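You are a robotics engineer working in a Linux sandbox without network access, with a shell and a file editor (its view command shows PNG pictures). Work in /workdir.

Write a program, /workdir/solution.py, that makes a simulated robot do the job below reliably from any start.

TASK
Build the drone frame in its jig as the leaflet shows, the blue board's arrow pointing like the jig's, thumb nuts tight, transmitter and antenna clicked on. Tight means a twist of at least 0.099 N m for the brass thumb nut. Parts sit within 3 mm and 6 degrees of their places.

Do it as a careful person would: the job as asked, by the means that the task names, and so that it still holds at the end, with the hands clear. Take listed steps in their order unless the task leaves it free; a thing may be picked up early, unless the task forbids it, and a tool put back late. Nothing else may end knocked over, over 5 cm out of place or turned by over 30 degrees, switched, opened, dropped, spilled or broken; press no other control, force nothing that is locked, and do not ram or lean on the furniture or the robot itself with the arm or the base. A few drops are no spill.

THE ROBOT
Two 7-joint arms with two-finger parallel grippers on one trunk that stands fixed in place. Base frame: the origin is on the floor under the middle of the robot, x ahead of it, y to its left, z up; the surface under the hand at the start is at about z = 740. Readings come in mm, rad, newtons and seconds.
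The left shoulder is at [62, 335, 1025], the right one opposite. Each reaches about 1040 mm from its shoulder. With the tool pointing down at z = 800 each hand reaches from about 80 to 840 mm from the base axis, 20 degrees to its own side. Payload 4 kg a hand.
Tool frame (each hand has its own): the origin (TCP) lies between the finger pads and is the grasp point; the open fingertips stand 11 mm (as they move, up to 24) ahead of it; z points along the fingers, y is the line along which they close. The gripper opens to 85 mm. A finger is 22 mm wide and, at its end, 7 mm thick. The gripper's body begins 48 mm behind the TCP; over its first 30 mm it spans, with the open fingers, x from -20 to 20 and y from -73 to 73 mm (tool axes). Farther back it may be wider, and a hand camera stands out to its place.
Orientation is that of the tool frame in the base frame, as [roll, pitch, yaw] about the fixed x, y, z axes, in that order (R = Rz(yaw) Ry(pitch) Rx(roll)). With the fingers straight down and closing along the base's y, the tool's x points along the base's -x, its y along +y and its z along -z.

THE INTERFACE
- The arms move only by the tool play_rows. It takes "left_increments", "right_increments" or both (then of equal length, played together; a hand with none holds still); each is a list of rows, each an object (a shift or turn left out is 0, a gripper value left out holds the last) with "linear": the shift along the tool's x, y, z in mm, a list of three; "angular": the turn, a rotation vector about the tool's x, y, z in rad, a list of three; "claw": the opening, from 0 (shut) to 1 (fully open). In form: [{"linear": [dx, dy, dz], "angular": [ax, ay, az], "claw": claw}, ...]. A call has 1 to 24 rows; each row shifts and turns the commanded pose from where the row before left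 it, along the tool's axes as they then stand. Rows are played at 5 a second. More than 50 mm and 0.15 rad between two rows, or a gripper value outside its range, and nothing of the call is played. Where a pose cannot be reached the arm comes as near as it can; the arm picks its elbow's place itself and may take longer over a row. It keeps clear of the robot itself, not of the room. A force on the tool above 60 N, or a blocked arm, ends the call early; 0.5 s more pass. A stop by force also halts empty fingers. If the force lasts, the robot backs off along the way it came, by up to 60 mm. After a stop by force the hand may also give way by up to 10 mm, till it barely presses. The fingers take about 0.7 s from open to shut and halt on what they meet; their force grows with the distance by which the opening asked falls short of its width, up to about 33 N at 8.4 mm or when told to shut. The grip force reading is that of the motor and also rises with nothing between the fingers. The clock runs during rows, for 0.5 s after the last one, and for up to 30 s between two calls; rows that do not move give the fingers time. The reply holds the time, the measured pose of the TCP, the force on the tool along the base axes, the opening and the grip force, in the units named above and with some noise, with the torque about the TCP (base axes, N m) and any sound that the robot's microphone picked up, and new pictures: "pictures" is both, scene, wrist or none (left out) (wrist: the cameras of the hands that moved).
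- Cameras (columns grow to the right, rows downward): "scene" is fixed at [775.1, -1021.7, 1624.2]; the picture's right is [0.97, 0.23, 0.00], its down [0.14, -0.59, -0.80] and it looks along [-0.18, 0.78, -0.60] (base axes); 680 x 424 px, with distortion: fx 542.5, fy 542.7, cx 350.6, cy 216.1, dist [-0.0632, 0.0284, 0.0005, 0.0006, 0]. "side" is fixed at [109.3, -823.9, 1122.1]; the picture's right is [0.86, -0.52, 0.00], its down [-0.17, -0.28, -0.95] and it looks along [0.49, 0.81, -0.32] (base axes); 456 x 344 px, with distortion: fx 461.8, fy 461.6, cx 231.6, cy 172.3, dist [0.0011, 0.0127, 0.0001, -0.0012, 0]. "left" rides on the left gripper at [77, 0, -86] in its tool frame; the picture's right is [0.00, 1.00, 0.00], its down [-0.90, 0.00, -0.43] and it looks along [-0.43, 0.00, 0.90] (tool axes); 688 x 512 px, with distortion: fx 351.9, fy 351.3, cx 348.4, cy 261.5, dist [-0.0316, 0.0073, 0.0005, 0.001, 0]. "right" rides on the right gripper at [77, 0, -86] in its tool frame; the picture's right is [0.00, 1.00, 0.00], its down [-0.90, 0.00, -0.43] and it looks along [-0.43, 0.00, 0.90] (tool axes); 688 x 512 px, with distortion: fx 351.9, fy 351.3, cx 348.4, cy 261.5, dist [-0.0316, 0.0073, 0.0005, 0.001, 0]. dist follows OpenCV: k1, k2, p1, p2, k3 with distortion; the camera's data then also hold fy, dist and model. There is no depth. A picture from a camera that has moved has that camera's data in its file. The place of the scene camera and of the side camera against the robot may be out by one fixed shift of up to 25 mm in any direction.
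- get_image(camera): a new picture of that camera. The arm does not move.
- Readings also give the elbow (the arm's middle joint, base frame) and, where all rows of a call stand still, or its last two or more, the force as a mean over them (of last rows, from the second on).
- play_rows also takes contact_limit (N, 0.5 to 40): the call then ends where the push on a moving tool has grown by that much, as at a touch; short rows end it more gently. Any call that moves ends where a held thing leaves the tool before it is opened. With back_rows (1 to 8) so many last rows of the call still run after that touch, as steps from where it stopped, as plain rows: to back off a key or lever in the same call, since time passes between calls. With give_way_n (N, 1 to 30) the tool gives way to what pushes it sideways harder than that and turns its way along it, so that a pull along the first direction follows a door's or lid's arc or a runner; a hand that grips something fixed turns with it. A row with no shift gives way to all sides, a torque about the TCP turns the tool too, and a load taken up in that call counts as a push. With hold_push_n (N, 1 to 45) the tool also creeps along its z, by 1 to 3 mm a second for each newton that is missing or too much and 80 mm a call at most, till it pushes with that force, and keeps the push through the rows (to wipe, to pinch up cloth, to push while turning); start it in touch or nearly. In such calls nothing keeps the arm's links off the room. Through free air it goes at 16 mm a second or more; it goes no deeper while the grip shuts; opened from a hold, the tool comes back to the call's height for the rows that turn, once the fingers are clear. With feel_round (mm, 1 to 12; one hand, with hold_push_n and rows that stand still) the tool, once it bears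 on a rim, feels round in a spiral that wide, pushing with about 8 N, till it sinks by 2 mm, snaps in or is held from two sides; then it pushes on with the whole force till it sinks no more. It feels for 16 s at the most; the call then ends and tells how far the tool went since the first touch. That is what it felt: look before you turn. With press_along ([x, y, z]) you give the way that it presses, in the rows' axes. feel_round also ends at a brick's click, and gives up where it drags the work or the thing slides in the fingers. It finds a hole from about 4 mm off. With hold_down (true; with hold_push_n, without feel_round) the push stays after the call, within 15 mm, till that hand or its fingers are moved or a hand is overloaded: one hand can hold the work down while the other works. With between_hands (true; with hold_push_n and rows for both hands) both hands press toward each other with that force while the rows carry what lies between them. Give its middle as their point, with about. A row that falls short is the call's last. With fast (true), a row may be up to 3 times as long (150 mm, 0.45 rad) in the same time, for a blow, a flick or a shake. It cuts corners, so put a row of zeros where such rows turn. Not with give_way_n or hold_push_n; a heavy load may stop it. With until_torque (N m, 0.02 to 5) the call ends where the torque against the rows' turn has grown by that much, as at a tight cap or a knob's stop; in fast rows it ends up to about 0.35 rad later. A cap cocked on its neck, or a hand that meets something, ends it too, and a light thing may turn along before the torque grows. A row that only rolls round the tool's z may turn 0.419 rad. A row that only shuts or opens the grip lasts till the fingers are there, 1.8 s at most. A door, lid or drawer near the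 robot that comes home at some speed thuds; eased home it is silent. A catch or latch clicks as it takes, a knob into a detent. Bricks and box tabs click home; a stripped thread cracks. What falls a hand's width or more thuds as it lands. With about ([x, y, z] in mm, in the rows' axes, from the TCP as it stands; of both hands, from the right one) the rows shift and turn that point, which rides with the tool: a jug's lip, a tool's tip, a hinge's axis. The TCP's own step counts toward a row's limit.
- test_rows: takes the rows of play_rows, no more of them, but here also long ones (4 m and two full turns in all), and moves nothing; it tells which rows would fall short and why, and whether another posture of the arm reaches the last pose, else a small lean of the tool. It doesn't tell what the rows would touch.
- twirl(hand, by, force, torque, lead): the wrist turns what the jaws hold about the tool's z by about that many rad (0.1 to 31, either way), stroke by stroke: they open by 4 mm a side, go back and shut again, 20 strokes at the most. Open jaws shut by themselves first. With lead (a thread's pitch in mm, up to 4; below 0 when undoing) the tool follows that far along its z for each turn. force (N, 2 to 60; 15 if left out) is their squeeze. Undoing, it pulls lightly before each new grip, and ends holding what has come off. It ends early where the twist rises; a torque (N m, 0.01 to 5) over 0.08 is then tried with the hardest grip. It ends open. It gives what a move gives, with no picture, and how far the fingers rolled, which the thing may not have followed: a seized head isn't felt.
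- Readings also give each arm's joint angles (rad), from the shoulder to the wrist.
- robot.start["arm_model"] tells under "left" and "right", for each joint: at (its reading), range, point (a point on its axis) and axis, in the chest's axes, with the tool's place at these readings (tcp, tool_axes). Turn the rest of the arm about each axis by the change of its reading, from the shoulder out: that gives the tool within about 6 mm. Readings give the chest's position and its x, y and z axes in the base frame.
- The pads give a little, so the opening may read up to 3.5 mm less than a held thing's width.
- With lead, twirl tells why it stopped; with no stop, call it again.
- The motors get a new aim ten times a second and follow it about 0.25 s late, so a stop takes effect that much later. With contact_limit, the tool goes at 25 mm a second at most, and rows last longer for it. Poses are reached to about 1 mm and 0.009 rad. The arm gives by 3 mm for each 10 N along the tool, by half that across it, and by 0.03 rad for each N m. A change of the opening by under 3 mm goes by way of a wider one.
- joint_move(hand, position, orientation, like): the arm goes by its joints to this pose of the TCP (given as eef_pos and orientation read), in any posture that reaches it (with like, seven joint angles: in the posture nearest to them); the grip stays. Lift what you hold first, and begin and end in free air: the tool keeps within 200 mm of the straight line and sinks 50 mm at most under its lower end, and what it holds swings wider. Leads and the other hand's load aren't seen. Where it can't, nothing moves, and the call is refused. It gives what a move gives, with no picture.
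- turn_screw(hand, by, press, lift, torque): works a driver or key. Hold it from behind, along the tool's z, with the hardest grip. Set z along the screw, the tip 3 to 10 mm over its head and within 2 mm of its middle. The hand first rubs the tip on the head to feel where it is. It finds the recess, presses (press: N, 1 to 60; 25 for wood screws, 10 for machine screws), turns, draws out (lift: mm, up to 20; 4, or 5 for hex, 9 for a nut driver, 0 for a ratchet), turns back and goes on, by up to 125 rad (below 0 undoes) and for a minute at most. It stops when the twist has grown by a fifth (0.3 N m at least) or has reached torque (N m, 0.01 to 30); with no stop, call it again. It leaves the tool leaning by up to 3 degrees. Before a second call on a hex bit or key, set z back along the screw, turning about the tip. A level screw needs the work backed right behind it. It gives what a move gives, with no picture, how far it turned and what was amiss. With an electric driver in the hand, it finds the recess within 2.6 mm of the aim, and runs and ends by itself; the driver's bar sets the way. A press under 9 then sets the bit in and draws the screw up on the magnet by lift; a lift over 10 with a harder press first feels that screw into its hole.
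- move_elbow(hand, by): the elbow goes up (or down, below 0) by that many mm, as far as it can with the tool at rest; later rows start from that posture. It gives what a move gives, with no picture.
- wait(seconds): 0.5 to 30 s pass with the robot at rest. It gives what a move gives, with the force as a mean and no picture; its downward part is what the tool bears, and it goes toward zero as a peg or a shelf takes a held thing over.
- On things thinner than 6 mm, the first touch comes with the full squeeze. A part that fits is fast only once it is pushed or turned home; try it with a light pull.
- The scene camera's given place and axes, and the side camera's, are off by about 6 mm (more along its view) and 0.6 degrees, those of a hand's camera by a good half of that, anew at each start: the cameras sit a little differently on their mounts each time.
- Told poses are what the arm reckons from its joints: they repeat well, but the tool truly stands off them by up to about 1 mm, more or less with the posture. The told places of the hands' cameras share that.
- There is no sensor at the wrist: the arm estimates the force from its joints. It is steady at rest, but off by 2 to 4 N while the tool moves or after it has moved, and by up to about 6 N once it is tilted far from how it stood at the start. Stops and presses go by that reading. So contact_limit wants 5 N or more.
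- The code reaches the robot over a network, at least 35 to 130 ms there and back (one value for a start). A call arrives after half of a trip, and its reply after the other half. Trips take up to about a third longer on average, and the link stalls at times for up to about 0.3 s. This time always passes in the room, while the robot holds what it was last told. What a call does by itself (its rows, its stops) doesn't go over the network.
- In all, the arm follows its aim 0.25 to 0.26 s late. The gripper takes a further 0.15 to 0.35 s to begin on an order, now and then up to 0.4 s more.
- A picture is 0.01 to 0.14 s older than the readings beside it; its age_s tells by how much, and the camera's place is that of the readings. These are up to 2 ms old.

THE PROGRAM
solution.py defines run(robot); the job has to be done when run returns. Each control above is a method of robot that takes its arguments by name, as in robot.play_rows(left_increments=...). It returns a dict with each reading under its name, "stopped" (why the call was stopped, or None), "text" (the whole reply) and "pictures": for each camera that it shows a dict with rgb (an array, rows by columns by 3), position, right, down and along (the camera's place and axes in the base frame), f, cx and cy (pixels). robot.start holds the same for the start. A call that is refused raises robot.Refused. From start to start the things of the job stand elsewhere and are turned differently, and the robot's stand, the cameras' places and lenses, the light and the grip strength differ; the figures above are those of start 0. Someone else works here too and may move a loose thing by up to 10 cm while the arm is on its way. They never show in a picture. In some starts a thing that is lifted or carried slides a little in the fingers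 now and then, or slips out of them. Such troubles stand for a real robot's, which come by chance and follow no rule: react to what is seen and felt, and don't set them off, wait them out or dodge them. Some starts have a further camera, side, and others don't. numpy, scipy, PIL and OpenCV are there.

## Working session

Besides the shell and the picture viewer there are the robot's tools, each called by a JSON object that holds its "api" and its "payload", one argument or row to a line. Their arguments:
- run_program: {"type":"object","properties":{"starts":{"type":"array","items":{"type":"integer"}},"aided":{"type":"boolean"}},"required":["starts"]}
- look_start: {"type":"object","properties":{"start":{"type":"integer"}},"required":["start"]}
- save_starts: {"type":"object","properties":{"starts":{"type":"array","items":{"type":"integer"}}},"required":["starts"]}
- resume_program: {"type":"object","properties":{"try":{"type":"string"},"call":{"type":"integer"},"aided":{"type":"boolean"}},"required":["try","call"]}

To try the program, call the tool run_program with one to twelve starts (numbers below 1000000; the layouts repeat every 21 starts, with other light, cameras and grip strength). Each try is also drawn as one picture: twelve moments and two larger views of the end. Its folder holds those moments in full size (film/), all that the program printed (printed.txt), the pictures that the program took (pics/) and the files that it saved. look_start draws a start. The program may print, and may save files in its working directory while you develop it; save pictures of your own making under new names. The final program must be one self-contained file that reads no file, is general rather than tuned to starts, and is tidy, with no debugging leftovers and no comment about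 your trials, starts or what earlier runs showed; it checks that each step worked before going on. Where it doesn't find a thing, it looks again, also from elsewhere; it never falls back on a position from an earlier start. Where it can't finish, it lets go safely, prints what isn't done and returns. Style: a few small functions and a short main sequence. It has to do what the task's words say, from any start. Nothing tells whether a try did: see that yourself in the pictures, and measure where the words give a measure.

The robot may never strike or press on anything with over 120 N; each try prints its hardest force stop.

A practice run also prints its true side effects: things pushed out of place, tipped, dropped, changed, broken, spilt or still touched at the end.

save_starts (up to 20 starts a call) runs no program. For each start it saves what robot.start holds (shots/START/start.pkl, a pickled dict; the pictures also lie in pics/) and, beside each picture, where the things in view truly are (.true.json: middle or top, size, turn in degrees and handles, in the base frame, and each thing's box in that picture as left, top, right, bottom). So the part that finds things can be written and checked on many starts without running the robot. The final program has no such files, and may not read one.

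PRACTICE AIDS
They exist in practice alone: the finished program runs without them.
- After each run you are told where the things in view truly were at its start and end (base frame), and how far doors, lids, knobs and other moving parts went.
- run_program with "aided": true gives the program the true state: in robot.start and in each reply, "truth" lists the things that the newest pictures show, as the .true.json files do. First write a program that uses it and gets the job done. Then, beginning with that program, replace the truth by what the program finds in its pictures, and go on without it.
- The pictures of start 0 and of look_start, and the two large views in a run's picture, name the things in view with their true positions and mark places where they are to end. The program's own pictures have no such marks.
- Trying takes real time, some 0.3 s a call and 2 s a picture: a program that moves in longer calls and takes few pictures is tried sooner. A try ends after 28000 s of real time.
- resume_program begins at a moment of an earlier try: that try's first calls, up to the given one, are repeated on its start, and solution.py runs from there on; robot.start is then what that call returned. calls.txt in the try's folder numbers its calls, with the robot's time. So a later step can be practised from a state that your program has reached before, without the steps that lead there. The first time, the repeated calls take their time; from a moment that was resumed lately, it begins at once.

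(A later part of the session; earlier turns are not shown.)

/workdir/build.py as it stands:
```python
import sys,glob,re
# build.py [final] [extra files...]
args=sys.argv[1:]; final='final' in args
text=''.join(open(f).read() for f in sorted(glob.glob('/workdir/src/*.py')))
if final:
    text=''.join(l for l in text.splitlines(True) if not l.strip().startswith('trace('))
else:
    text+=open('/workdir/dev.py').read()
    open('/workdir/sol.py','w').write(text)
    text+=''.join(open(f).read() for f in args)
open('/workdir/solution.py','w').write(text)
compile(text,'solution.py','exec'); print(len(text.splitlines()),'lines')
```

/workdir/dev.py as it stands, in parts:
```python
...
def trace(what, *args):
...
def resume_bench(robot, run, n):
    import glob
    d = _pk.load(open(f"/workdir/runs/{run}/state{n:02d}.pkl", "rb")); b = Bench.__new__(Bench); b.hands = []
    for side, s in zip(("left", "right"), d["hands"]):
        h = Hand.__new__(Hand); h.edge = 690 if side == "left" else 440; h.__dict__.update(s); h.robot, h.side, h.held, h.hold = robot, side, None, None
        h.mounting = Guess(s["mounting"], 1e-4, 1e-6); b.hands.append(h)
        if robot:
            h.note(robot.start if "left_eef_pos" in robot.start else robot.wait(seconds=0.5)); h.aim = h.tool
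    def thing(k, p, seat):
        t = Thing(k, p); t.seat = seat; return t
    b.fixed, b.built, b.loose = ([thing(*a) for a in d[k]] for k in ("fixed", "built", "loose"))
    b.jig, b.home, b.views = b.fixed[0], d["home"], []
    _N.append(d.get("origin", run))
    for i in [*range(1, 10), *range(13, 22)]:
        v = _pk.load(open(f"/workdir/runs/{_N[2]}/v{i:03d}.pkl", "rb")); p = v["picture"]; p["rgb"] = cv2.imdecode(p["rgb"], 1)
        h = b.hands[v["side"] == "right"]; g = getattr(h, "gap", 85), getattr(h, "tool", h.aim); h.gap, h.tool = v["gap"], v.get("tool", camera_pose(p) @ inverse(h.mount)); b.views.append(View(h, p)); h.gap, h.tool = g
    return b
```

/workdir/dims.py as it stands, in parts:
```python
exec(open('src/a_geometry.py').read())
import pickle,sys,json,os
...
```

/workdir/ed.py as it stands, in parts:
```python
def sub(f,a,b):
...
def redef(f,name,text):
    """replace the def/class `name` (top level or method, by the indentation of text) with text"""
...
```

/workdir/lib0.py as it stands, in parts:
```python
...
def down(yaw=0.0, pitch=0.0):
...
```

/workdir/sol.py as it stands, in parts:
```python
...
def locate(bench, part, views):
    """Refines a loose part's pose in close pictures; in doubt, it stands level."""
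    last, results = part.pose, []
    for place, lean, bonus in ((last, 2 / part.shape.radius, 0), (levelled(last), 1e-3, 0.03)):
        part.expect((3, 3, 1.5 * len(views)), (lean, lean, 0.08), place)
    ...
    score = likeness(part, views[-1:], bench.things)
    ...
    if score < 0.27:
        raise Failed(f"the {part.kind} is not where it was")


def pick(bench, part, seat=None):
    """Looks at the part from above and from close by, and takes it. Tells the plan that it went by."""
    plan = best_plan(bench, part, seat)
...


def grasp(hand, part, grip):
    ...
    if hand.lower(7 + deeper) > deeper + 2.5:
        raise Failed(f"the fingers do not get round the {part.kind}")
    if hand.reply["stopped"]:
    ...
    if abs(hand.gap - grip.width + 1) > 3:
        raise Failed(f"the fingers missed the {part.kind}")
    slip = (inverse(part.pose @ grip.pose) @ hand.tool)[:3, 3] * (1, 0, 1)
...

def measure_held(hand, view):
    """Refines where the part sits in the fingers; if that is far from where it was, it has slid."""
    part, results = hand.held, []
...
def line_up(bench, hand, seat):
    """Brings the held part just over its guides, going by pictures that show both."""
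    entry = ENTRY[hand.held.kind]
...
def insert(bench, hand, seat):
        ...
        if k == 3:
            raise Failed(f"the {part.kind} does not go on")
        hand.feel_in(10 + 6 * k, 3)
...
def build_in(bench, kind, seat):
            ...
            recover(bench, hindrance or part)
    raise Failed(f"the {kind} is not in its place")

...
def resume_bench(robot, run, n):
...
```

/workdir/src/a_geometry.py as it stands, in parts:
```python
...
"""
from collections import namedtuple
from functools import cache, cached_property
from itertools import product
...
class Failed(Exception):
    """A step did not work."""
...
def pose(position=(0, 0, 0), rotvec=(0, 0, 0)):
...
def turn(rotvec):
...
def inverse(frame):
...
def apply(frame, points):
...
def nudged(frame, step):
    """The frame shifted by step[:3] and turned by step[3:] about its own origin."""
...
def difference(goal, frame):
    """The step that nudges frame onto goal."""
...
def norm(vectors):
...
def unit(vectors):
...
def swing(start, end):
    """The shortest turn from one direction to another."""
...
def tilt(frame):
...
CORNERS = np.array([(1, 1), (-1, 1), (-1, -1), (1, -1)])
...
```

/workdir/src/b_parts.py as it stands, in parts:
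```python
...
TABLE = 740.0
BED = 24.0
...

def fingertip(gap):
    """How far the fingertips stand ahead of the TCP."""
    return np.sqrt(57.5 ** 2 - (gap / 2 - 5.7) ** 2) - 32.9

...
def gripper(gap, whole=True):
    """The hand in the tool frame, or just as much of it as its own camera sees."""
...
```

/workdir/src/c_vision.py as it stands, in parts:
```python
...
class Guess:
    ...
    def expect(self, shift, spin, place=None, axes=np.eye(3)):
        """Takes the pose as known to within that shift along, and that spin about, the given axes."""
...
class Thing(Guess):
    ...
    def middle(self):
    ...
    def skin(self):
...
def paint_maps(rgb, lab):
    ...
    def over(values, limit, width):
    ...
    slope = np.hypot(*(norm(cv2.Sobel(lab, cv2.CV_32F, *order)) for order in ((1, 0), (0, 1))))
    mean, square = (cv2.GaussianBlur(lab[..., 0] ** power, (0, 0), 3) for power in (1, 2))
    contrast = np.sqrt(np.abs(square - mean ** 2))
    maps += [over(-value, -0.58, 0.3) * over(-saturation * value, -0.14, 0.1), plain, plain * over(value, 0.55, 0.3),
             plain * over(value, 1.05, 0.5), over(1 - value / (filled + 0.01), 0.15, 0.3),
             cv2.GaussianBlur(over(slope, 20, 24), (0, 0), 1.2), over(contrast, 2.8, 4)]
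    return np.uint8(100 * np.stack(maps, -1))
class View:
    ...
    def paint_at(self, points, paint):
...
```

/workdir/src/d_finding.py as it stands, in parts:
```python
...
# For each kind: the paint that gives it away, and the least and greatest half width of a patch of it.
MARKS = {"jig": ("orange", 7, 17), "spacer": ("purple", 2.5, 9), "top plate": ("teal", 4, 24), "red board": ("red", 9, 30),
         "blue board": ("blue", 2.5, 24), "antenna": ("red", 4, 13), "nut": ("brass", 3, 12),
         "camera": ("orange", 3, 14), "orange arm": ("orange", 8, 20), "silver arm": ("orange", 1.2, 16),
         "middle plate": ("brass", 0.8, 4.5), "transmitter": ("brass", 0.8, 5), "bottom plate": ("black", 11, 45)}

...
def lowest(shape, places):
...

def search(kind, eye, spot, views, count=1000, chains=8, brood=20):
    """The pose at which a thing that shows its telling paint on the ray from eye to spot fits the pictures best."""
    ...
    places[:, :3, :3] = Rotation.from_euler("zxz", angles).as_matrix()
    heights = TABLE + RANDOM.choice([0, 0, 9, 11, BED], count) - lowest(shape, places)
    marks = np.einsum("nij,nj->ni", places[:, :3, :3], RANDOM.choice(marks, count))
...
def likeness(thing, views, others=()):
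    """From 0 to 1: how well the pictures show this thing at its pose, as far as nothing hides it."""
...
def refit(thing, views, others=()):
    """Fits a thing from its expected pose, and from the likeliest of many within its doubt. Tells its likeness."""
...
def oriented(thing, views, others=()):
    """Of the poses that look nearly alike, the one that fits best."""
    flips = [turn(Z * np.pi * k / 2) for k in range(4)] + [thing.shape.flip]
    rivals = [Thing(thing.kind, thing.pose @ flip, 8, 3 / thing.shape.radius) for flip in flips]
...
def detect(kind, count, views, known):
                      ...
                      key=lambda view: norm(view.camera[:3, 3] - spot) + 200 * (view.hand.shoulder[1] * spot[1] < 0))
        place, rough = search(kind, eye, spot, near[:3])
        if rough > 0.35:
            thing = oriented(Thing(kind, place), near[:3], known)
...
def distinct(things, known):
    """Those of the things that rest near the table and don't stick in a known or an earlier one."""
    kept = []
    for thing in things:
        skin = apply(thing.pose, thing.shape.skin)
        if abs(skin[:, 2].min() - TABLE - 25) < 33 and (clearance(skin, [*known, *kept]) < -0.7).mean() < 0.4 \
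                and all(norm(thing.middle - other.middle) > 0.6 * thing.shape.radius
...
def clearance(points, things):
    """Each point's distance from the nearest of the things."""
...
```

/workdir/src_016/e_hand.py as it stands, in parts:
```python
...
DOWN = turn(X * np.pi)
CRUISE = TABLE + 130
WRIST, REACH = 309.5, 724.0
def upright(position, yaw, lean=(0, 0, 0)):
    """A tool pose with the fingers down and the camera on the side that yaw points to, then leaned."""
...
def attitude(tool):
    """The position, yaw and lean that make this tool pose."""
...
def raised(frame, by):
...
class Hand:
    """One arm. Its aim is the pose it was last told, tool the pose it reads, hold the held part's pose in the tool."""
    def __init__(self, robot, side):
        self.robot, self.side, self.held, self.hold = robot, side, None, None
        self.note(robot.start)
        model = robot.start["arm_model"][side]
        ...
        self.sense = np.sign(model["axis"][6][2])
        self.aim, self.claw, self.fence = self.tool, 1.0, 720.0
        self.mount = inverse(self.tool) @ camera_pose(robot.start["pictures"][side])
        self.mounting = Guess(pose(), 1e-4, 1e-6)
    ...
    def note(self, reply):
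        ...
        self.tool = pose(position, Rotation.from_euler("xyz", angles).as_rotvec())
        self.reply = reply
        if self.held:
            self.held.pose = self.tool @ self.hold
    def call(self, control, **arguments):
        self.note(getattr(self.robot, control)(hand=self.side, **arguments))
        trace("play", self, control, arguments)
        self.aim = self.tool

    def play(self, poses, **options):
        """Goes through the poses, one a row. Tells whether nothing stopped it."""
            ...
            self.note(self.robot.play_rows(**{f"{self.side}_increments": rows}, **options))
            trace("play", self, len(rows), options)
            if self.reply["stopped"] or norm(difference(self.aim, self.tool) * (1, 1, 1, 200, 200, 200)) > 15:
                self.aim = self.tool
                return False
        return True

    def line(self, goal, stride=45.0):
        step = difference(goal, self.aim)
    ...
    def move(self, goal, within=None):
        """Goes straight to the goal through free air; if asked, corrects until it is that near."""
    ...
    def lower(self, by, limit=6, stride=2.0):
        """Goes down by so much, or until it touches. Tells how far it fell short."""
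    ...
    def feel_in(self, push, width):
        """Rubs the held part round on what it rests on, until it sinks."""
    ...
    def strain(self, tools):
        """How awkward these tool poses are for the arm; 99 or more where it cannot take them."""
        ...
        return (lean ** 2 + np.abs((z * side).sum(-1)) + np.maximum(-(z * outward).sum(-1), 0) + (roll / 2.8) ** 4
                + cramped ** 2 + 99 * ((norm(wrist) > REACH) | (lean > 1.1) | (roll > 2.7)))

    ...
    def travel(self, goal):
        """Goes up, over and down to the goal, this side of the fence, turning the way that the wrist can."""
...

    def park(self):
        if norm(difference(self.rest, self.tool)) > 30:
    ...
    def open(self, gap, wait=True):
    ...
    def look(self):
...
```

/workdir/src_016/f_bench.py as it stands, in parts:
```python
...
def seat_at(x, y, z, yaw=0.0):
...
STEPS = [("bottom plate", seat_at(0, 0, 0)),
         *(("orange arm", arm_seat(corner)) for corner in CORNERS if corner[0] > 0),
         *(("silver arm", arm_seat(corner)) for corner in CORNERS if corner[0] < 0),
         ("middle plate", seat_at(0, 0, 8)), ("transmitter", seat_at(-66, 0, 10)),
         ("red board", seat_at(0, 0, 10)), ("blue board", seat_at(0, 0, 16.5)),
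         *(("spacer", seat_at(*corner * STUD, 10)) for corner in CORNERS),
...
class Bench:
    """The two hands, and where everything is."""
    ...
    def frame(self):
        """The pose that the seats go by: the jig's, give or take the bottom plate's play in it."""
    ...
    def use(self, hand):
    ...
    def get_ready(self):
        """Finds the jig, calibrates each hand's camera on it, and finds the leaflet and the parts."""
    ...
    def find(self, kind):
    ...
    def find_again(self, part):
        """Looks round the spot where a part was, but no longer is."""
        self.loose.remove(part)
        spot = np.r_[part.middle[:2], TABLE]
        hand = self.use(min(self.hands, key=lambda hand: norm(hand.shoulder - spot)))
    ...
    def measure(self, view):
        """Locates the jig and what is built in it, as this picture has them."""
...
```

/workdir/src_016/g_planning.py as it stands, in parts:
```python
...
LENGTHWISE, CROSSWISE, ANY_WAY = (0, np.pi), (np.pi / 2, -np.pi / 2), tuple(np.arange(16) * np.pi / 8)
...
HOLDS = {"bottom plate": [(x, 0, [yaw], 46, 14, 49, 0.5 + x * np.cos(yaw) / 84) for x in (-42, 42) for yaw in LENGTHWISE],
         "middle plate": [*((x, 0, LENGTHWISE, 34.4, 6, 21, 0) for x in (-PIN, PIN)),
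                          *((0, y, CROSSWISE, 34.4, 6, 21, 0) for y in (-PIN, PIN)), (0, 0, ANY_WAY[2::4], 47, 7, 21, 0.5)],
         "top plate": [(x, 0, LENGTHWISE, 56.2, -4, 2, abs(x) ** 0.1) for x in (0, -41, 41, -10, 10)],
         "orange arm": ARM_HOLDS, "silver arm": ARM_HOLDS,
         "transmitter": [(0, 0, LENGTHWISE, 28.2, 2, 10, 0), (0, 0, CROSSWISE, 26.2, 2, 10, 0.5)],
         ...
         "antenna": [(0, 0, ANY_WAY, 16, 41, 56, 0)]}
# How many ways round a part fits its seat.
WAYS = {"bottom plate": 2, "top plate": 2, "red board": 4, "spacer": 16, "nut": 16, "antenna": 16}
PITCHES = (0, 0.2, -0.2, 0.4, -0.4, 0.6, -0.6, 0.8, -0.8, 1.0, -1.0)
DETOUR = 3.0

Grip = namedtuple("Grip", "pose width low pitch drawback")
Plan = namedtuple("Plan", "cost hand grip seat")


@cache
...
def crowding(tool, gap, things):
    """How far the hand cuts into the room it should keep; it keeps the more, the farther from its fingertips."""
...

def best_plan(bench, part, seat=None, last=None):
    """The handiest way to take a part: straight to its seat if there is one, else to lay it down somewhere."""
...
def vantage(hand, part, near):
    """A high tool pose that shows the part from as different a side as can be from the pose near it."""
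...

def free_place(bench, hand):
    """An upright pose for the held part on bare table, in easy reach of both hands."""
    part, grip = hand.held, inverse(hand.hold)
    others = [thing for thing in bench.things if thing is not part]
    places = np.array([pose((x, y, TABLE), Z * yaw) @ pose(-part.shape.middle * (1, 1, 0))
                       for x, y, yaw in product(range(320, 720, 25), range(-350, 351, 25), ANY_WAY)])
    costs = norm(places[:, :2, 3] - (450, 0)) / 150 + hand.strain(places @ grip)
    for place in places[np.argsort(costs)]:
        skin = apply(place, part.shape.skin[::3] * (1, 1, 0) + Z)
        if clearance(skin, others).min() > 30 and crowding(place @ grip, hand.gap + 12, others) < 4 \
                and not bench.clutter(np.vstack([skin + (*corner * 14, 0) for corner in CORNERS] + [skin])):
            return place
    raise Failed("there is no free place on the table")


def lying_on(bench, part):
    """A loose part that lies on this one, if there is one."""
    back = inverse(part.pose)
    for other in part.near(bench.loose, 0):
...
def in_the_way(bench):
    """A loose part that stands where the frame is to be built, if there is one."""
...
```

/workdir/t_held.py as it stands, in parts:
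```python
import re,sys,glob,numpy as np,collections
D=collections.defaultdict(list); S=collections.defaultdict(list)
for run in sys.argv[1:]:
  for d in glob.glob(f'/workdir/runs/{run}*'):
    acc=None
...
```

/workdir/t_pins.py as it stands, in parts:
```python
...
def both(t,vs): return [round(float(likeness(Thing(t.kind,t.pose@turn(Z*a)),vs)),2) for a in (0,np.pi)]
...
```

```bash
cd /workdir && cat > e1.py <<'E'
from ed import *
sub('src/c_vision.py','''    mean, square = (cv2.GaussianBlur(lab[..., 0] ** power, (0, 0), 3) for power in (1, 2))
    contrast = np.sqrt(np.abs(square - mean ** 2))
''','''    fine, coarse = (cv2.GaussianBlur(lab[..., 0], (0, 0), blur) for blur in (0.7, 2.5))
    contrast = np.sqrt(cv2.GaussianBlur((fine - coarse) ** 2, (0, 0), 2))
''')
sub('src/c_vision.py','over(contrast, 2.8, 4)','over(contrast, 1.2, 1.6)')
E
python e1.py; export OMP_NUM_THREADS=1 OPENBLAS_NUM_THREADS=1; python build.py; python t_pins.py | cut -c1-75
```

```text
1319 lines
016_start130 50 [0.71, 0.3]; 016_start130 51 [0.73, 0.29]; 
016_start129 64 [0.59, 0.29]; 016_start129 65 [0.65, 0.26]; 
016_start137 53 [0.66, 0.5]; 016_start137 54 [0.61, 0.27]; 
016_start139 63 [0.6, 0.67]; 016_start139 64 [0.26, 0.59]; 
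013_start118 1 [0.63, 0.68]; 013_start118 2 [0.28, 0.67]; 
105 0 [0.59, 0.56] [0.59, 0.56] []
106 0 [0.47, 0.24] [0.48, 0.24] [('top plate', 'middle plate')]
107 -180 [0.24, 0.52] [0.24, 0.52] [('top plate', 'middle plate')]
108 0 [0.61, 0.19] [0.61, 0.19] []
109 0 [0.6, 0.22] [0.6, 0.22] []
110 0 [0.36, 0.19] [0.43, 0.23] []
111 0 [0.61, 0.22] [0.61, 0.22] []
112 0 [0.39, 0.18] [0.4, 0.18] [('top plate', 'middle plate')]
113 0 [0.63, 0.23] [0.63, 0.23] [('top plate', 'middle plate')]
114 0 [0.54, 0.29] [0.54, 0.29] [('top plate', 'middle plate')]
115 0 [0.55, 0.18] [0.55, 0.18] [('top plate', 'middle plate')]
116 0 [0.47, 0.17] [0.47, 0.17] []
118 0 [0.63, 0.2] [0.63, 0.2] []
120 0 [0.53, 0.19] [0.53, 0.19] []
121 0 [0.6, 0.17] [0.6, 0.17] [('top plate', 'middle plate')]
123 0 [0.32, 0.31] [0.33, 0.31] [('top plate', 'middle plate')]
```

```bash
cd /workdir && cat > e1.py <<'E'
from ed import *
g='src/g_planning.py'
sub(g,'Grip = namedtuple("Grip", "pose width low pitch drawback")','Grip = namedtuple("Grip", "number pose width low drawback")')
sub(g,'''[(x, 0, LENGTHWISE, 56.2, -4, 2, abs(x) ** 0.1) for x in (0, -41, 41, -10, 10)]''','''[(x, 0, LENGTHWISE, 56.2, -4, 2, abs(x) / 30) for x in range(-42, 43, 7)]''')
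redef(g,'grips','''
@cache
def pad_pose(width, height, pitch):
    """The pitched tool pose that has the pads' lowest corner at z = 0 and, up to that height, their middle at x = 0."""
    pitched = turn(Y * pitch) @ DOWN
    pad = apply(pitched, [(a, 0, fingertip(width) - b) for a in range(-11, 12) for b in range(30)])
    bottom = pad[:, 2].min()
    return pose((-pad[pad[:, 2] < bottom + height, 0].mean(), 0, -bottom)) @ pitched


def grips(part):
    """Tool poses in the part's frame. A toppled part is taken at the same spots, from the side that now is up."""
    found, toppled, floor = [], tilt(part.pose) > 0.6, part.skin[:, 2].min()
    for x, y, yaws, width, low, high, drawback in HOLDS[part.kind]:
        for yaw in np.add(yaws, np.arctan2(*part.pose[2, 1::-1]) * (toppled and yaws is ANY_WAY)):
            spot, height, over = pose((x, y, low), Z * yaw), high - low, low
            if toppled:
                spot = spot @ pose(Z * height / 2, Y * np.arctan2(*(part.pose @ spot)[2, ::2]))
                level = (part.pose @ spot)[2, 3] - floor
                depth = np.clip(level - 0.8, 2, 7)
                spot, height, over = spot @ pose(-Z * depth), round(1.5 * depth), level - depth
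            for pitch in PITCHES:
                found.append(Grip(len(found), spot @ pad_pose(width, height, pitch), width, over, drawback + abs(pitch)))
    return found


def upset(grip):
    """How far from upright a part that is held so must stay when it is laid down."""
    lean, most = np.pi - tilt(grip), 1.08 if grip[2, 0] > 0 else 0.86
    return 0 if lean < most else np.clip(1.3, lean - most + 0.06, lean)
''')
redef(g,'best_plan','''
def best_plan(bench, part, seat=None, last=None, views=()):
    """The handiest way to take a part: straight to its seat if there is one, else to lay it down somewhere."""
    choices, ways = grips(part), WAYS.get(part.kind, 1)
    numbers, poses, _, _, drawbacks = map(np.array, zip(*choices))
    seats = [] if seat is None else [seat @ turn(Z * 2 * np.pi * k / ways) for k in range(ways)]
    leans = np.arccos(np.clip(-poses[:, 2, 2], -1, 1))
    awry = 5 * leans + 99 * (leans > (0.01 if part.kind in ("nut", "antenna", "transmitter") else 0.41))
    detour = DETOUR + 4 * np.array([upset(grip) for grip in poses])
    plans = []
    for hand in bench.hands:
        taking = drawbacks + hand.strain(part.pose @ poses) + 0.3 * (norm(difference(hand.rest, hand.tool)) < 30)
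        taking += 2 * np.isin(numbers, part.tried) - (numbers == last.grip.number if last and hand is last.hand else 0)
        for goal in [*seats, None]:
            costs = taking + (detour if goal is None else awry + hand.strain(bench.frame @ goal @ poses))
            plans += [Plan(cost, hand, grip, goal) for cost, grip in zip(costs, choices) if cost < 90]
    best, at_pick = Plan(90, None, None, None), {}
    for plan in sorted(plans, key=lambda plan: plan.cost):
        grip = plan.grip
        if plan.cost >= best.cost:
            break
        if grip.number not in at_pick:
            at_pick[grip.number] = hindrance(bench, part.pose @ grip.pose, grip, views)
        cost = plan.cost + at_pick[grip.number]
        if cost < best.cost and plan.seat is not None:
            cost += 2 * crowding(bench.frame @ plan.seat @ grip.pose, grip.width + 8, bench.things) ** 2
        best = min(best, plan._replace(cost=cost - 0.1), key=lambda plan: plan.cost)
    trace("plan", part, best.cost, best.hand and best.hand.side, best.grip and best.grip.pose, best.seat is not None, len(at_pick))
    if not best.hand:
        raise Failed(f"the {part.kind} cannot be gripped")
    return best
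''')
sub(g,'''def best_plan(''','''def hindrance(bench, tool, grip, views):
    """The cost of what the hand would meet there: known things, other things, and wood right under the fingertips."""
    cut = crowding(tool, grip.width + 11, bench.things)
    clutter = bench.clutter(apply(tool, gripper(round(grip.width + 11)).skin[::3]))
    soles = apply(tool, [(x, side * (grip.width / 2 + y), fingertip(grip.width) - 3)
                         for x, y, side in product(range(-13, 14, 2), (5, 11), (-1, 1))])
    wood = np.mean([view.paint_at(soles, "wood") > 0.5 for view in views]) if views and grip.low < 0 else 0
    return cut * (cut + 1) + np.sqrt(clutter) / 5 + 12 * wood


def best_plan(''')
redef(g,'free_place','''
def free_place(bench, hand):
    """A pose for the held part on bare table, in easy reach of both hands: upright, or else with its top toward them."""
    part, grip, fingers = hand.held, inverse(hand.hold), gripper(round(hand.gap + 9)).skin
    others = [thing for thing in bench.things if thing is not part]
    stance = turn(unit(swing(grip[:3, 2], -Z)) * upset(grip)) @ pose(-part.shape.middle)
    height = TABLE - apply(stance, np.vstack([part.shape.skin, apply(grip, fingers)]))[:, 2].min()
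    places = np.array([pose((x, y, height), Z * yaw) @ stance
                       for x, y, yaw in product(range(320, 720, 25), range(-350, 351, 25), ANY_WAY)])
    costs = norm(places[:, :2, 3] - (450, 0)) / 150 + hand.strain(places @ grip) + 1.5 * places[:, 0, 2]
    for room, place in product((30, 14), places[np.argsort(costs)][:(costs < 90).sum()]):
        ground = apply(place, part.shape.skin[::3]) * (1, 1, 0) + Z * (TABLE + 1)
        if clearance(ground, others).min() > room and crowding(place @ grip, hand.gap + 12, others) < 4 \\
                and not bench.clutter(np.vstack([ground + (*corner * room / 2, 0) for corner in CORNERS] + [ground])) \\
                and bench.clutter(apply(place @ grip, fingers[::3])) < 40 - room:
            return place
    raise Failed("there is no free place on the table")
''')
d='src/d_finding.py'
sub(d,'def search(kind, eye, spot, views, count=1000','def search(kind, eye, spot, floors, views, count=1000')
sub(d,'RANDOM.choice([0, 0, 9, 11, BED], count)','RANDOM.choice(floors, count)')
sub(d,'''        place, rough = search(kind, eye, spot, near[:3])
''','''        floors = [0, 0, 9, 11, BED] + [thing.seat[2, 3] + thing.shape.solids[0, 6] for thing in known if
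                                       thing.seat is not None and norm(thing.middle - spot) < thing.shape.radius + 50]
        place, rough = search(kind, eye, spot, floors, near[:3])
''')
sub(d,'''        if abs(skin[:, 2].min() - TABLE - 25) < 33 and (clearance(skin, [*known, *kept]) < -0.7).mean() < 0.4 \\
''','''        room, height = clearance(skin, [*known, *kept]), skin[:, 2].min() - TABLE
        if height > -8 and (height < 45 or room.min() < 5) and (room < -0.7).mean() < 0.4 \\
''')
sub(d,'''that rest near the table and don't stick''','''that rest on something and don't stick''')
sub(d,'skin = apply(thing.pose, thing.shape.skin)\n        room','skin = thing.skin\n        room')
f='src/f_bench.py'
sub(f,'("red board", seat_at(0, 0, 10)), ("blue board", seat_at(0, 0, 16.5))','("red board", seat_at(0, 0, 11)), ("blue board", seat_at(0, 0, 17.2))')
E
python e1.py
cat > src/h_handling.py <<'E'


# ---------------------------------------------------------------- handling

# How far above its seat a part first meets what guides it.
ENTRY = {"bottom plate": 6.5, "orange arm": 46.6, "silver arm": 46.6, "middle plate": 41.6, "transmitter": 6.1,
         "red board": 19.2, "blue board": 12.7, "spacer": 39.6, "camera": 30, "top plate": 9.6, "nut": 7.6, "antenna": 5.5}
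CLICKING = ("transmitter", "antenna")
THREAD, LEAD, TIGHT = 3.8, 0.7, 0.099


def levelled(part):
    centre = pose(part.shape.middle)
    return nudged(part.pose @ centre, np.r_[0, 0, 0, swing(part.pose[:3, 2], Z)]) @ inverse(centre)


def locate(bench, part, views):
    """Refines a loose part's pose in close pictures; in doubt, it stands level."""
    guesses, results = [(part.pose, 2 / part.shape.radius, 0), (levelled(part), 1e-3, 0.03)], []
    if part.kind == "nut":
        guesses += [(place @ part.shape.flip, lean, bonus - 0.02) for place, lean, bonus in guesses]
    for place, lean, bonus in guesses:
        part.expect((3, 3, 1.5 * len(views)), (lean, lean, 0.08), place)
        results.append((refit(part, views, bench.things) + bonus, part.pose))
    part.pose = max(results, key=lambda result: result[0])[1]
    part.pose = oriented(part, views, part.near(bench.things)).pose
    if part.kind == "spacer" and part.pose[:3, 2] @ (Z - X / 2) < 0:
        part.pose = part.pose @ part.shape.flip
    score = likeness(part, views[-1:], bench.things)
    trace("located", part, score, [result[0] for result in results])
    if score < 0.25:
        raise Failed(f"the {part.kind} is not where it was")


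def pick(bench, part, seat=None):
    """Looks at the part from above and from close by, and takes it. Tells the plan that it went by."""
    plan, views = best_plan(bench, part, seat), []
    for _ in range(6):
        hand, near = bench.use(plan.hand), part.pose @ plan.grip.pose @ pose(-35 * Z)
        views = [view for view in views if view.hand is hand]
        hand.open(plan.grip.width + 11 if views else 85, wait=False)
        hand.travel(near if views else vantage(hand, part, near))
        if len(views) > 1 and norm(difference(near, views[-1].tool) * (1, 1, 1, 30, 30, 30)) < 25:
            part.tried.append(plan.grip.number)
            grasp(hand, part, plan.grip)
            return plan
        views.append(hand.look())
        locate(bench, part, views)
        plan = best_plan(bench, part, seat, plan, views)
    raise Failed(f"no grip on the {part.kind} is found")


def grasp(hand, part, grip):
    """Thin parts are taken as deep as what they lie on allows; a mere edge is pinched gently, as it would spring out."""
    hand.move(raised(part.pose @ grip.pose, 7), within=0.6)
    advance = fingertip(grip.width) - fingertip(hand.gap)
    deeper = 2.0 * (grip.low < 1)
    short = hand.lower(7 + deeper) - deeper
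    if short > 2.5 - min(grip.low, 0):
        raise Failed(f"the fingers do not get round the {part.kind}")
    touched = hand.reply["stopped"]
    if touched:
        hand.move(raised(hand.aim, advance))
    hand.open(grip.width - 3 if touched and grip.low < 0 else 0)
    if abs(hand.gap - grip.width + 1) > 3:
        raise Failed(f"the fingers missed the {part.kind}")
    slip = (inverse(part.pose @ grip.pose) @ hand.tool)[:3, 3] * (1, 0, 1)
    hand.held, hand.hold = part, inverse(grip.pose @ pose(slip))
    trace("grasped", slip)
    hand.move(raised(hand.aim, 30))


def measure_held(hand, view):
    """Refines where the part sits in the fingers; if that is far from where it was, it has slid."""
    part, results = hand.held, []
    for shift, pitch, bonus in (((0.5, 0.3, 0.6), 0.005, 0.04), ((2, 0.3, 4), 0.1, 0)):
        part.expect(shift, (0.01, pitch, 0.015), view.tool @ hand.hold, view.tool[:3, :3])
        results.append((refit(part, [view]) + bonus, part.pose))
    score, part.pose = max(results, key=lambda result: result[0])
    trace("held", difference(inverse(view.tool) @ part.pose, hand.hold), [result[0] for result in results])
    hand.hold = inverse(view.tool) @ part.pose
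    return score


def lay_down(bench, hand):
    part, place = hand.held, free_place(bench, hand)
    hand.travel(raised(place, 18) @ inverse(hand.hold))
    measure_held(hand, hand.look())
    hand.move(raised(place, 8) @ inverse(hand.hold))
    hand.lower(12)
    let_go(hand)
    part.pose, part.tried = place, []


def let_go(hand):
    hand.open(hand.gap + 9)
    hand.move(raised(hand.aim, 45))


def line_up(bench, hand, seat):
    """Brings the held part just over its guides, going by pictures that show both."""
    part = hand.held
    hand.travel(raised(bench.frame @ seat, ENTRY[part.kind] + 10) @ inverse(hand.hold))
    for count in range(4):
        view = hand.look()
        bench.measure(view)
        if measure_held(hand, view) < 0.2:
            raise Failed(f"the {part.kind} sits awry in the fingers")
        goal = raised(bench.frame @ seat, ENTRY[part.kind] + 2.5)
        off = norm(difference(goal, part.pose)[:3])
        trace("off", difference(goal, part.pose))
        hand.move(goal @ inverse(hand.hold), within=0.25 if count else None)
        if count and off < 2.5:
            return


def push_home(bench, hand, seat):
    """Lowers the held part along its guides, and rubs it round where it sticks. A nut goes down to its thread."""
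    part, goal = hand.held, raised(bench.frame @ seat, THREAD * (hand.held.kind == "nut"))
    hand.heard = ""
    for push in (9, 14, 20, None):
        hand.lower(max(part.pose[2, 3] - goal[2, 3], 0) + 2, 8)
        trace("short", part.kind, part.pose[2, 3] - goal[2, 3], difference(goal, part.pose))
        if "snap" in hand.heard if part.kind in CLICKING else part.pose[2, 3] - goal[2, 3] < 1.2:
            return True
        if push:
            hand.feel_in(push, 3)
            hand.move(raised(goal, part.pose[2, 3] - goal[2, 3] + 0.5) @ inverse(hand.hold))
    return False


def tighten(hand):
    """Runs the nut down its thread, until the twist is well over what counts as tight."""
    hand.held = None
    for _ in range(6):
        hand.call("twirl", by=31, lead=LEAD, torque=1.5 * TIGHT)
        why = hand.reply["text"].partition("stopped:")[2]
        if "rose to the torque" in why or any(float(twist) > 1.1 * TIGHT for twist in re.findall(r"about (\S+) N m", why)):
            return
    raise Failed("a nut does not get tight")


def seated(bench, hand, part, seat):
    """Tells whether a new picture shows the part in its seat."""
    view = hand.look()
    bench.measure(view)
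    part.expect((0.7, 0.7, 1), 0.015, bench.frame @ seat)
    score = refit(part, [view], bench.things)
    off = difference(part.pose, bench.frame @ seat)
    trace("seated", part.kind, off, score)
    return score > 0.33 and norm(off[:3]) < 2.3 and norm(off[3:]) < 0.06


def insert(bench, hand, seat):
    part = hand.held
    for _ in range(2):
        line_up(bench, hand, seat)
        if push_home(bench, hand, seat):
            break
    else:
        raise Failed(f"the {part.kind} does not go on")
    if part.kind == "nut":
        tighten(hand)
    let_go(hand)
    if not seated(bench, hand, part, seat):
        raise Failed(f"the {part.kind} does not sit right")
    bench.loose.remove(part)
    part.seat = seat
    bench.built.append(part)


def free_hands(bench):
    """After a trouble: gets the hands empty and clear."""
    for hand in bench.hands:
        if hand.held:
            hand.lower(min(hand.held.skin[:, 2].min() - TABLE - 90, 0), 15)
            lay_down(bench, hand)
        hand.retreat()


def build_in(bench, kind, seat):
    """One step of the leaflet, with whatever must be moved, righted or taken afresh on the way."""
    part = trouble = None
    for _ in range(14):
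        try:
            if trouble:
                free_hands(bench)
                bench.find_again(part)
            trouble, wanted = None, bench.find(kind)
            part = in_the_way(bench) or lying_on(bench, wanted) or wanted
            plan = pick(bench, part, seat if part is wanted else None)
            if plan.seat is not None:
                return insert(bench, plan.hand, plan.seat)
            lay_down(bench, plan.hand)
        except Failed as failure:
            trouble = failure
            trace("TROUBLE", trouble)
    raise trouble or Failed(f"the {kind} is not in its place")


def run(robot):
    bench = Bench(robot)
    try:
        bench.get_ready()
        for kind, seat in STEPS:
            trace("step", bench, kind)
            build_in(bench, kind, seat)
        print("The frame is built.")
    except (Failed, robot.Refused) as trouble:
        print(f"Not finished: {trouble}. Still to fit:", ", ".join(kind for kind, _ in STEPS[len(bench.built):]))
    with suppress(Failed, robot.Refused):
        free_hands(bench)
        bench.use(None)
E
cat > e1.py <<'E'
from ed import *
sub('src/a_geometry.py','''from collections import namedtuple
''','''import re
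from collections import namedtuple
from contextlib import suppress
''')
e='src/e_hand.py'
sub(e,'''self.robot, self.side, self.held, self.hold = robot, side, None, None
        self.note(robot.start)''','''self.robot, self.side, self.held, self.hold, self.heard = robot, side, None, None, ""
        self.note(robot.start)''')
sub(e,'''        self.aim, self.claw, self.fence = self.tool, 1.0, 720.0
''','''        self.aim, self.claw, self.fence, self.posture, self.stuck = self.tool, 1.0, 720.0, self.joints, False
''')
sub(e,'''        self.reply = reply
''','''        self.reply, self.heard = reply, self.heard + str(reply.get("heard", ""))
''')
sub(e,'''        trace("play", self, control, arguments)
        self.aim = self.tool
''','''        trace("play", self, control, arguments)
        self.aim, self.claw = self.tool, min(self.gap / 85, 1.0) if control == "twirl" else self.claw
''')
sub(e,'''                self.aim = self.tool
                return False
''','''                self.aim, self.stuck = self.tool, not self.reply["stopped"] and not options
                if self.held and "left the tool" in str(self.reply["stopped"]):
                    self.lose()
                return False
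''')
sub(e,'''    def line(self, goal''','''    def lose(self):
        part, self.held = self.held, None
        raise Failed(f"the {part.kind} slipped out of the fingers")

    def line(self, goal''')
sub(e,'''    def park(self):''','''    def retreat(self):
        """Loosens the fingers and rises; an arm that has run into its limits takes its first posture again."""
        if self.claw * 85 < self.gap - 1 or self.gap < 4:
            self.open(self.gap + 9)
        if self.aim[2, 3] < CRUISE - 1:
            self.play(self.line(raised(self.aim, CRUISE - self.aim[2, 3])))
        if self.stuck:
            self.stuck = False
            self.call("joint_move", position=self.rest[:3, 3].tolist(), orientation=[np.pi, 0, 0],
                      like=[*self.posture[:6].tolist(), 0])

    def park(self):''')
sub('src/f_bench.py','''        self.loose.remove(part)
        spot''','''        self.loose = [other for other in self.loose if other is not part]
        spot''')
sub('dev.py','h.robot, h.side, h.held, h.hold = robot, side, None, None','h.robot, h.side, h.held, h.hold, h.heard, h.stuck, h.posture = robot, side, None, None, "", False, np.array([0, .4, 0, 1.4, 0, 1.4, 0])')
E
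python e1.py; python build.py; grep -h "left the tool" runs/01*/log.txt | cut -c1-60,150-420 | head -12
```

```text
1405 lines
  215.8    . l 1  [636.10 70.90 790.30 y-87.3 l0.4,-0.4] e(- 0.8] stopped in row 1 (left hand): the held thing left the tool; the commanded pose is now the measured one {'stopped in row 1 (left hand)': 'the held thing left the tool; the commanded pose is now the measured one'}
  222.0    . l 2 {'hold_push_n': 16, 'feel_round': 3, 'press 790.20 y-87.1 l0.2,-0.9] e(1.80 -4.60 -0.10 -0.15 -0.47 0.17) g0.0 F[-0.2, -1.0, -1.4] q[0.2, 1.1, -0.5, 1.0, 0.5, 1.1, 0.8] stopped in row 2 (left hand): the held thing left the tool; the commanded pose is now the measured one {'the left tool went since the first touch
  250.7    . l 24  [528.10 -134.50 870.60 y-5.6 l-0.2,-0.1] , 1.3, -0.6] stopped in row 22 (left hand): the held thing left the tool; the commanded pose is now the measured one {'heard': 'thud', 'stopped in row 22 (left hand)': 'the held thing left the tool; the commanded pose is now the measured one'}
  684.8    . l 19  [531.40 -29.00 870.30 y-39.4 l0.1,-0.2] e 1.1, -0.0] stopped in row 13 (left hand): the held thing left the tool; the commanded pose is now the measured one {'heard': 'thud', 'stopped in row 13 (left hand)': 'the held thing left the tool; the commanded pose is now the measured one'}
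  915.8    . l 12  [529.40 34.50 870.20 y-32.2 l0.3,0.3] e(-1, -0.0] stopped in row 9 (left hand): the held thing left the tool; the commanded pose is now the measured one {'heard': 'thud', 'stopped in row 9 (left hand)': 'the held thing left the tool; the commanded pose is now the measured one'}
 1685.3    . r 1  [415.60 -5.40 846.60 y45.2 l16.3,-16.2] e(.2, -0.5] stopped in row 1 (right hand): the held thing left the tool; the commanded pose is now the measured one {'stopped in row 1 (right hand)': 'the held thing left the tool; the commanded pose is now the measured one'}
  384.4    . r 10  [638.70 32.60 859.50 y90.2 l-0.2,0.4] e(00.9] stopped in row 10 (right hand): the held thing left the tool; the commanded pose is now the measured one {'stopped in row 10 (right hand)': 'the held thing left the tool; the commanded pose is now the measured one'}
 1005.7    . r 11 {'contact_limit': 6} [443.50 -1.40 780.80 , -0.1, 1.9, 0.1, 0.4, -0.0] stopped in row 3 (right hand): the held thing left the tool; the commanded pose is now the measured one {'stopped in row 3 (right hand)': 'the held thing left the tool; the commanded pose is now the measured one'}
  336.4    . r 16  [601.90 -217.30 844.50 y67.9 l0.1,-0.5] e1, 1.0, 1.0] stopped in row 4 (right hand): the held thing left the tool; the commanded pose is now the measured one {'stopped in row 4 (right hand)': 'the held thing left the tool; the commanded pose is now the measured one'}
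  366.4    . r 16  [602.50 -150.80 871.20 y87.6 l0.3,0.0] e(1.1, 1.2] stopped in row 7 (right hand): the held thing left the tool; the commanded pose is now the measured one {'stopped in row 7 (right hand)': 'the held thing left the tool; the commanded pose is now the measured one'}
  900.7    . l 15  [713.80 256.20 870.50 y-89.2 l-0.2,-0.1] , 1.3, 1.3] stopped in row 6 (left hand): the held thing left the tool; the commanded pose is now the measured one {'heard': 'thud', 'stopped in row 6 (left hand)': 'the held thing left the tool; the commanded pose is now the measured one'}
```

```bash
cd /workdir && cat > e1.py <<'E'
from ed import *
e='src/e_hand.py'; h='src/h_handling.py'; g='src/g_planning.py'
sub(e,'''                if self.held and "left the tool" in str(self.reply["stopped"]):
                    self.lose()
''','')
sub(e,'''    def lose(self):
        part, self.held = self.held, None
        raise Failed(f"the {part.kind} slipped out of the fingers")

''','')
sub(e,'''            trace("play", self, len(rows), options)
''','''            trace("play", self, len(rows), options)
            if self.held and (self.gap < 85 * self.claw + 0.8 or "left the tool" in str(self.reply["stopped"])):
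                part, self.held, self.aim = self.held, None, self.tool
                raise Failed(f"the {part.kind} slipped out of the fingers")
''')
sub(g,'''# How many ways round a part fits its seat.
WAYS = {"bottom plate": 2, "top plate": 2, "red board": 4, "spacer": 16, "nut": 16, "antenna": 16}
''','')
sub('src/b_parts.py','''

def fingertip(gap):''','''# How many ways round a part fits its seat.
WAYS = {"bottom plate": 2, "top plate": 2, "red board": 4, "spacer": 16, "nut": 16, "antenna": 16}


def ways_round(kind, seat):
    return [seat @ turn(Z * yaw) for yaw in np.linspace(0, 2 * np.pi, WAYS.get(kind, 1), endpoint=False)]


def fingertip(gap):''')
sub(g,'choices, ways = grips(part), WAYS.get(part.kind, 1)','choices, seats = grips(part), [] if seat is None else ways_round(part.kind, seat)')
sub(g,'''    seats = [] if seat is None else [seat @ turn(Z * 2 * np.pi * k / ways) for k in range(ways)]
''','')
sub(g,'''    raise Failed("there is no free place on the table")''','''    return hand.source''')
sub(h,'''    hand.held, hand.hold = part, inverse(grip.pose @ pose(slip))''','''    hand.held, hand.hold, hand.source = part, inverse(grip.pose @ pose(slip)), part.pose''')
sub(e,'self.robot, self.side, self.held, self.hold, self.heard = robot, side, None, None, ""','self.robot, self.side, self.heard = robot, side, ""\n        self.held = self.hold = self.source = None')
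sub('src/d_finding.py','for k in range(4)] + [thing','for k in np.arange(4 / WAYS.get(thing.kind, 1))] + [thing')
redef(h,'tighten','''
def tighten(hand, seat):
    """Starts the held nut, and runs it down its thread until the twist is well over what counts as tight."""
    hand.held = None
    hand.call("twirl", by=2, lead=LEAD)
    hand.move(upright(apply(seat, Z * (THREAD + 3 + fingertip(16))), attitude(hand.aim)[3]), within=0.4)
    for _ in range(6):
        hand.call("twirl", by=31, lead=LEAD, torque=1.5 * TIGHT)
        why = hand.reply["text"].partition("stopped:")[2]
        trace("twirled", why)
        if hand.gap < 18:
            break
        if "rose to the torque" in why or any(float(twist) > 1.1 * TIGHT for twist in re.findall(r"about (\\S+) N m", why)):
            return
    raise Failed("a nut does not get tight")
''')
redef(h,'seated','''
def seated(bench, hand, part, seat):
    """Tells whether a new picture shows the part in its seat, and the right way round."""
    view = hand.look()
    bench.measure(view)
    part.expect((0.7, 0.7, 1), 0.015, bench.frame @ seat)
    score = refit(part, [view], bench.things)
    part.pose = oriented(part, [view], part.near(bench.things)).pose
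    offs = [difference(part.pose, bench.frame @ way) for way in ways_round(part.kind, seat)]
    trace("seated", part.kind, offs[0], score)
    return score > 0.25 and any(norm(off[:3]) < 2.4 and norm(off[3:]) < 0.065 for off in offs)
''')
sub(h,'        tighten(hand)\n','        tighten(hand, bench.frame @ seat)\n')
sub(h,'if not seated(bench, hand, part, seat):','if not seated(bench, hand, part, seat) and part.kind not in ("nut", *CLICKING):')
E
python e1.py; python build.py; export OMP_NUM_THREADS=1 OPENBLAS_NUM_THREADS=1; cat > t_right.py <<'E'
from off import *
rng=np.random.default_rng(1)
b=sol.resume_bench(None,'016_start129',9)
for h in b.hands: h.tool=h.rest
for kind,lean in (('antenna',1.52),('spacer',1.57),('nut',1.57),('nut',3.14),('camera',1.57)):
    part=[t for t in b.loose if t.kind==kind][0]; keep=part.pose
    for i in range(7):
        while True:
            P=pose((rng.uniform(330,850),rng.uniform(-400,450),0),Z*rng.uniform(-3.14,3.14))@turn(Y*lean)@turn(Z*(rng.uniform(-3,3) if kind!='camera' else np.pi)); part.pose=raised(P,TABLE-lowest(part.shape,P))
            if clearance(part.skin,part.near(b.things)).min()>5: break
        out=f'{kind} {part.middle[:2].round()} top {np.degrees(np.arctan2(*part.pose[1::-1,2])):.0f}:'; t0=time.time()
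        for r in range(4):
            p=best_plan(b,part,None); h=p.hand; h.held,h.hold,h.gap,h.source=part,inverse(p.grip.pose),p.grip.width,part.pose
            pl=free_place(b,h); out+=f' [{h.side[0]} c{p.cost:.1f} lean {np.pi-tilt(part.pose@p.grip.pose):.2f}->{np.pi-tilt(pl@p.grip.pose):.2f} tilt {tilt(pl):.2f} drop {lowest(part.shape,pl)-TABLE:.1f} at {pl[:2,3].round()}]'
            if tilt(pl)<.3: break
            P=nudged(pl,np.r_[0,0,0,unit(np.cross(Z,pl[:3,2]))*(1.55-tilt(pl))]); part.pose=raised(P,TABLE-lowest(part.shape,P))
        print(out,f'{time.time()-t0:.1f}s')
    part.pose=keep
E
python t_right.py
```

```text
1412 lines
antenna [579. 386.] top -128: [r c5.4 lean 0.80->0.72 tilt 0.00 drop 0.0 at [420.  50.]] 1.3s
antenna [ 615. -348.] top 91: [r c5.2 lean 0.60->0.92 tilt 0.00 drop 0.0 at [420.  50.]] 0.9s
antenna [392. -84.] top -107: [l c5.0 lean 0.60->0.92 tilt 0.00 drop 0.0 at [ 495. -100.]] 0.2s
antenna [ 748. -164.] top -5: [r c8.7 lean 0.20->0.42 tilt 1.30 drop -0.0 at [393.  36.]] [r c6.6 lean 0.60->0.95 tilt 0.00 drop 0.0 at [420.  50.]] 0.3s
antenna [442. 427.] top 6: [l c5.1 lean 0.60->0.92 tilt 0.00 drop 0.0 at [ 495. -100.]] 0.1s
antenna [378.  42.] top -15: [l c8.4 lean 0.00->0.22 tilt 1.30 drop 1.5 at [391. -33.]] [l c7.8 lean 0.60->0.95 tilt 0.00 drop 0.0 at [ 495. -100.]] 0.3s
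antenna [418. 322.] top 66: [l c5.5 lean 0.60->0.92 tilt 0.00 drop 0.0 at [ 495. -100.]] 0.1s
spacer [424. 268.] top -111: [l c5.1 lean 0.60->0.97 tilt 0.00 drop 0.0 at [495. -75.]] 0.1s
spacer [ 761. -175.] top -102: [r c4.9 lean 0.60->0.97 tilt 0.00 drop 0.0 at [420.  50.]] 0.1s
spacer [740. 407.] top -126: [l c5.5 lean 0.60->0.97 tilt 0.00 drop 0.0 at [ 495. -100.]] 0.1s
spacer [673. 395.] top 118: [l c5.6 lean 0.60->0.97 tilt 0.00 drop 0.0 at [ 495. -100.]] 0.1s
spacer [ 672. -176.] top 97: [r c5.5 lean 0.60->0.97 tilt 0.00 drop 0.0 at [395.  50.]] 0.2s
spacer [ 755. -333.] top 117: [r c4.9 lean 0.60->0.97 tilt 0.00 drop 0.0 at [420.  50.]] 0.1s
spacer [ 537. -410.] top -85: [r c5.4 lean 0.60->0.97 tilt 0.00 drop 0.0 at [420.  50.]] 0.1s
nut [389. 135.] top -43: [l c5.6 lean 0.60->0.97 tilt 0.00 drop 8.6 at [ 470. -125.]] 0.1s
nut [ 756. -108.] top 16: [r c9.0 lean 0.40->0.67 tilt 1.30 drop 0.0 at [424.  -3.]] [r c4.8 lean 0.60->0.95 tilt 0.00 drop 8.5 at [420.  25.]] 0.2s
nut [ 848. -199.] top -87: [r c51.0 lean 0.55->0.00 tilt 1.17 drop 0.7 at [425.   1.]] [l c5.4 lean 0.60->0.95 tilt 0.00 drop 8.5 at [ 495. -100.]] 0.3s
nut [466. 254.] top 71: [l c5.4 lean 0.60->0.97 tilt 0.00 drop 8.6 at [ 470. -125.]] 0.1s
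nut [636. 319.] top 81: [l c5.8 lean 0.60->0.97 tilt 0.00 drop 8.6 at [ 495. -100.]] 0.1s
nut [559. -91.] top -140: [l c4.9 lean 0.60->0.97 tilt 0.00 drop 8.6 at [ 470. -125.]] 0.1s
nut [ 480. -138.] top -67: [r c5.8 lean 0.60->0.97 tilt 0.00 drop 8.6 at [420.  25.]] 0.1s
nut [640. 380.] top 68: [l c11.4 lean 0.60->1.02 tilt 1.52 drop 10.3 at [422.   5.]] [l c5.0 lean 0.60->0.95 tilt 0.00 drop 8.5 at [ 470. -125.]] 0.3s
nut [370.  15.] top -103: [l c10.7 lean 0.80->1.02 tilt 1.32 drop 10.1 at [398. -21.]] [l c5.0 lean 0.60->0.95 tilt 0.00 drop 8.5 at [495. -75.]] 0.3s
nut [593. 267.] top -74: [r c11.2 lean 0.80->1.02 tilt 1.32 drop 9.5 at [422.  -5.]] [r c5.0 lean 0.60->0.95 tilt 0.00 drop 8.5 at [420.   0.]] 0.4s
nut [ 603. -273.] top 167: [r c11.5 lean 0.80->1.02 tilt 1.32 drop 10.3 at [396.  20.]] [r c5.0 lean 0.60->0.95 tilt 0.00 drop 8.5 at [420.  25.]] 0.3s
nut [484. 320.] top -135: [r c10.8 lean 1.00->0.80 tilt 1.34 drop 7.8 at [400. -26.]] [r c5.6 lean 0.60->0.95 tilt 0.00 drop 8.5 at [420.  25.]] 0.3s
nut [428. -66.] top -96: [l c10.9 lean 0.80->1.02 tilt 1.32 drop 9.5 at [422.   5.]] [l c5.0 lean 0.60->0.95 tilt 0.00 drop 8.5 at [ 470. -125.]] 0.2s
nut [533. 428.] top 45: [l c10.7 lean 0.80->1.02 tilt 1.32 drop 11.0 at [422.   5.]] [l c5.3 lean 0.60->0.95 tilt 0.00 drop 8.5 at [ 495. -100.]] 0.2s
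camera [ 609. -143.] top -38: [r c5.3 lean 0.60->0.97 tilt 0.00 drop 2.8 at [606. -95.]] 0.3s
camera [730. -87.] top 51: [r c8.4 lean 0.00->0.27 tilt 1.30 drop 0.0 at [375.  48.]] [r c6.4 lean 0.60->0.95 tilt 0.00 drop 2.6 at [606. -95.]] 0.4s
camera [538. -76.] top 1: [r c5.1 lean 0.60->0.97 tilt 0.00 drop 2.8 at [606. -95.]] 0.2s
camera [329.  21.] top 170: [r c7.0 lean 0.60->0.97 tilt 0.00 drop 2.8 at [606. -95.]] 0.3s
camera [429. 368.] top -174: [r c5.0 lean 0.60->0.97 tilt 0.00 drop 2.8 at [606. -95.]] 0.3s
camera [489. 440.] top -86: [l c4.9 lean 0.60->0.97 tilt 0.00 drop 2.8 at [ 454. -159.]] 0.1s
camera [657. -82.] top 94: [l c6.3 lean 0.60->0.97 tilt 0.00 drop 3.5 at [ 454. -159.]] 0.2s
```

```bash
cd /workdir && cat > e1.py <<'E'
from ed import *
sub('src/e_hand.py','''+ cramped ** 2 + 99 * ((norm(wrist) > REACH) | (lean > 1.1) | (roll > 2.7)))''','''+ (1 + lean) * cramped ** 2 + 99 * ((norm(wrist) > REACH) | (norm(wrist) < 245) | (lean > 1.1) | (roll > 2.7)))''')
sub('src/g_planning.py','detour = DETOUR + 4 * np.array([upset(grip) for grip in poses])','detour = DETOUR + np.minimum(leans, 1) ** 2 + 4 * np.array([upset(grip) for grip in poses])')
E
python e1.py; cat > p_stress.py <<'E'


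# practice only: lets parts fall on purpose, to try the recovery
_R, _travel, _tighten, _seen = [], Hand.travel, tighten, {}
P_FIRST, P_LATER = 0.65, 0.1
def _travel2(self, goal):
    if not _R:
        _R.append(np.random.default_rng(int(_time.time()) + int(abs(self.tool[0, 3] * 1000))))
    if not self.held:
        return _travel(self, goal)
    n = _seen[_STEP[0]] = _seen.get(_STEP[0], 0) + 1
    if _R[0].random() > (P_FIRST if n == 1 else P_LATER):
        return _travel(self, goal)
    def cut(poses, **o):
        del self.play
        poses = poses + [poses[-1]] * 5
        k = int(_R[0].integers(3, len(poses) - 2)); poses = poses[:k + 3]
        if len(poses) > 24:
            self.play(poses[:-24]); poses = poses[-24:]
        rows = []
        for i, g in enumerate(poses):
            step, self.aim = difference(inverse(self.aim) @ g, pose()), g
            rows.append({"linear": step[:3].round(4).tolist(), "angular": step[3:].round(6).tolist(), "claw": self.claw if i < len(poses) - 3 else min((self.gap + 9) / 85, 1)})
        self.note(self.robot.play_rows(**{f"{self.side}_increments": rows})); trace("play", self, len(rows), {})
        trace("DROP", self.held)
        self.claw, self.held = rows[-1]["claw"], None
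        raise Failed("practice drop")
    self.play = cut
    return _travel(self, goal)
Hand.travel = _travel2
_STEP, _build_in = [0], build_in
def build_in(bench, kind, seat):
    _STEP[0] = len(bench.built)
    return _build_in(bench, kind, seat)
def tighten(hand, seat):
    if _STEP[0] == 15:
        return _tighten(hand, seat)
    hand.held = None
    hand.call("twirl", by=2, lead=LEAD)
E
python build.py p_stress.py
```

```text
1451 lines
```

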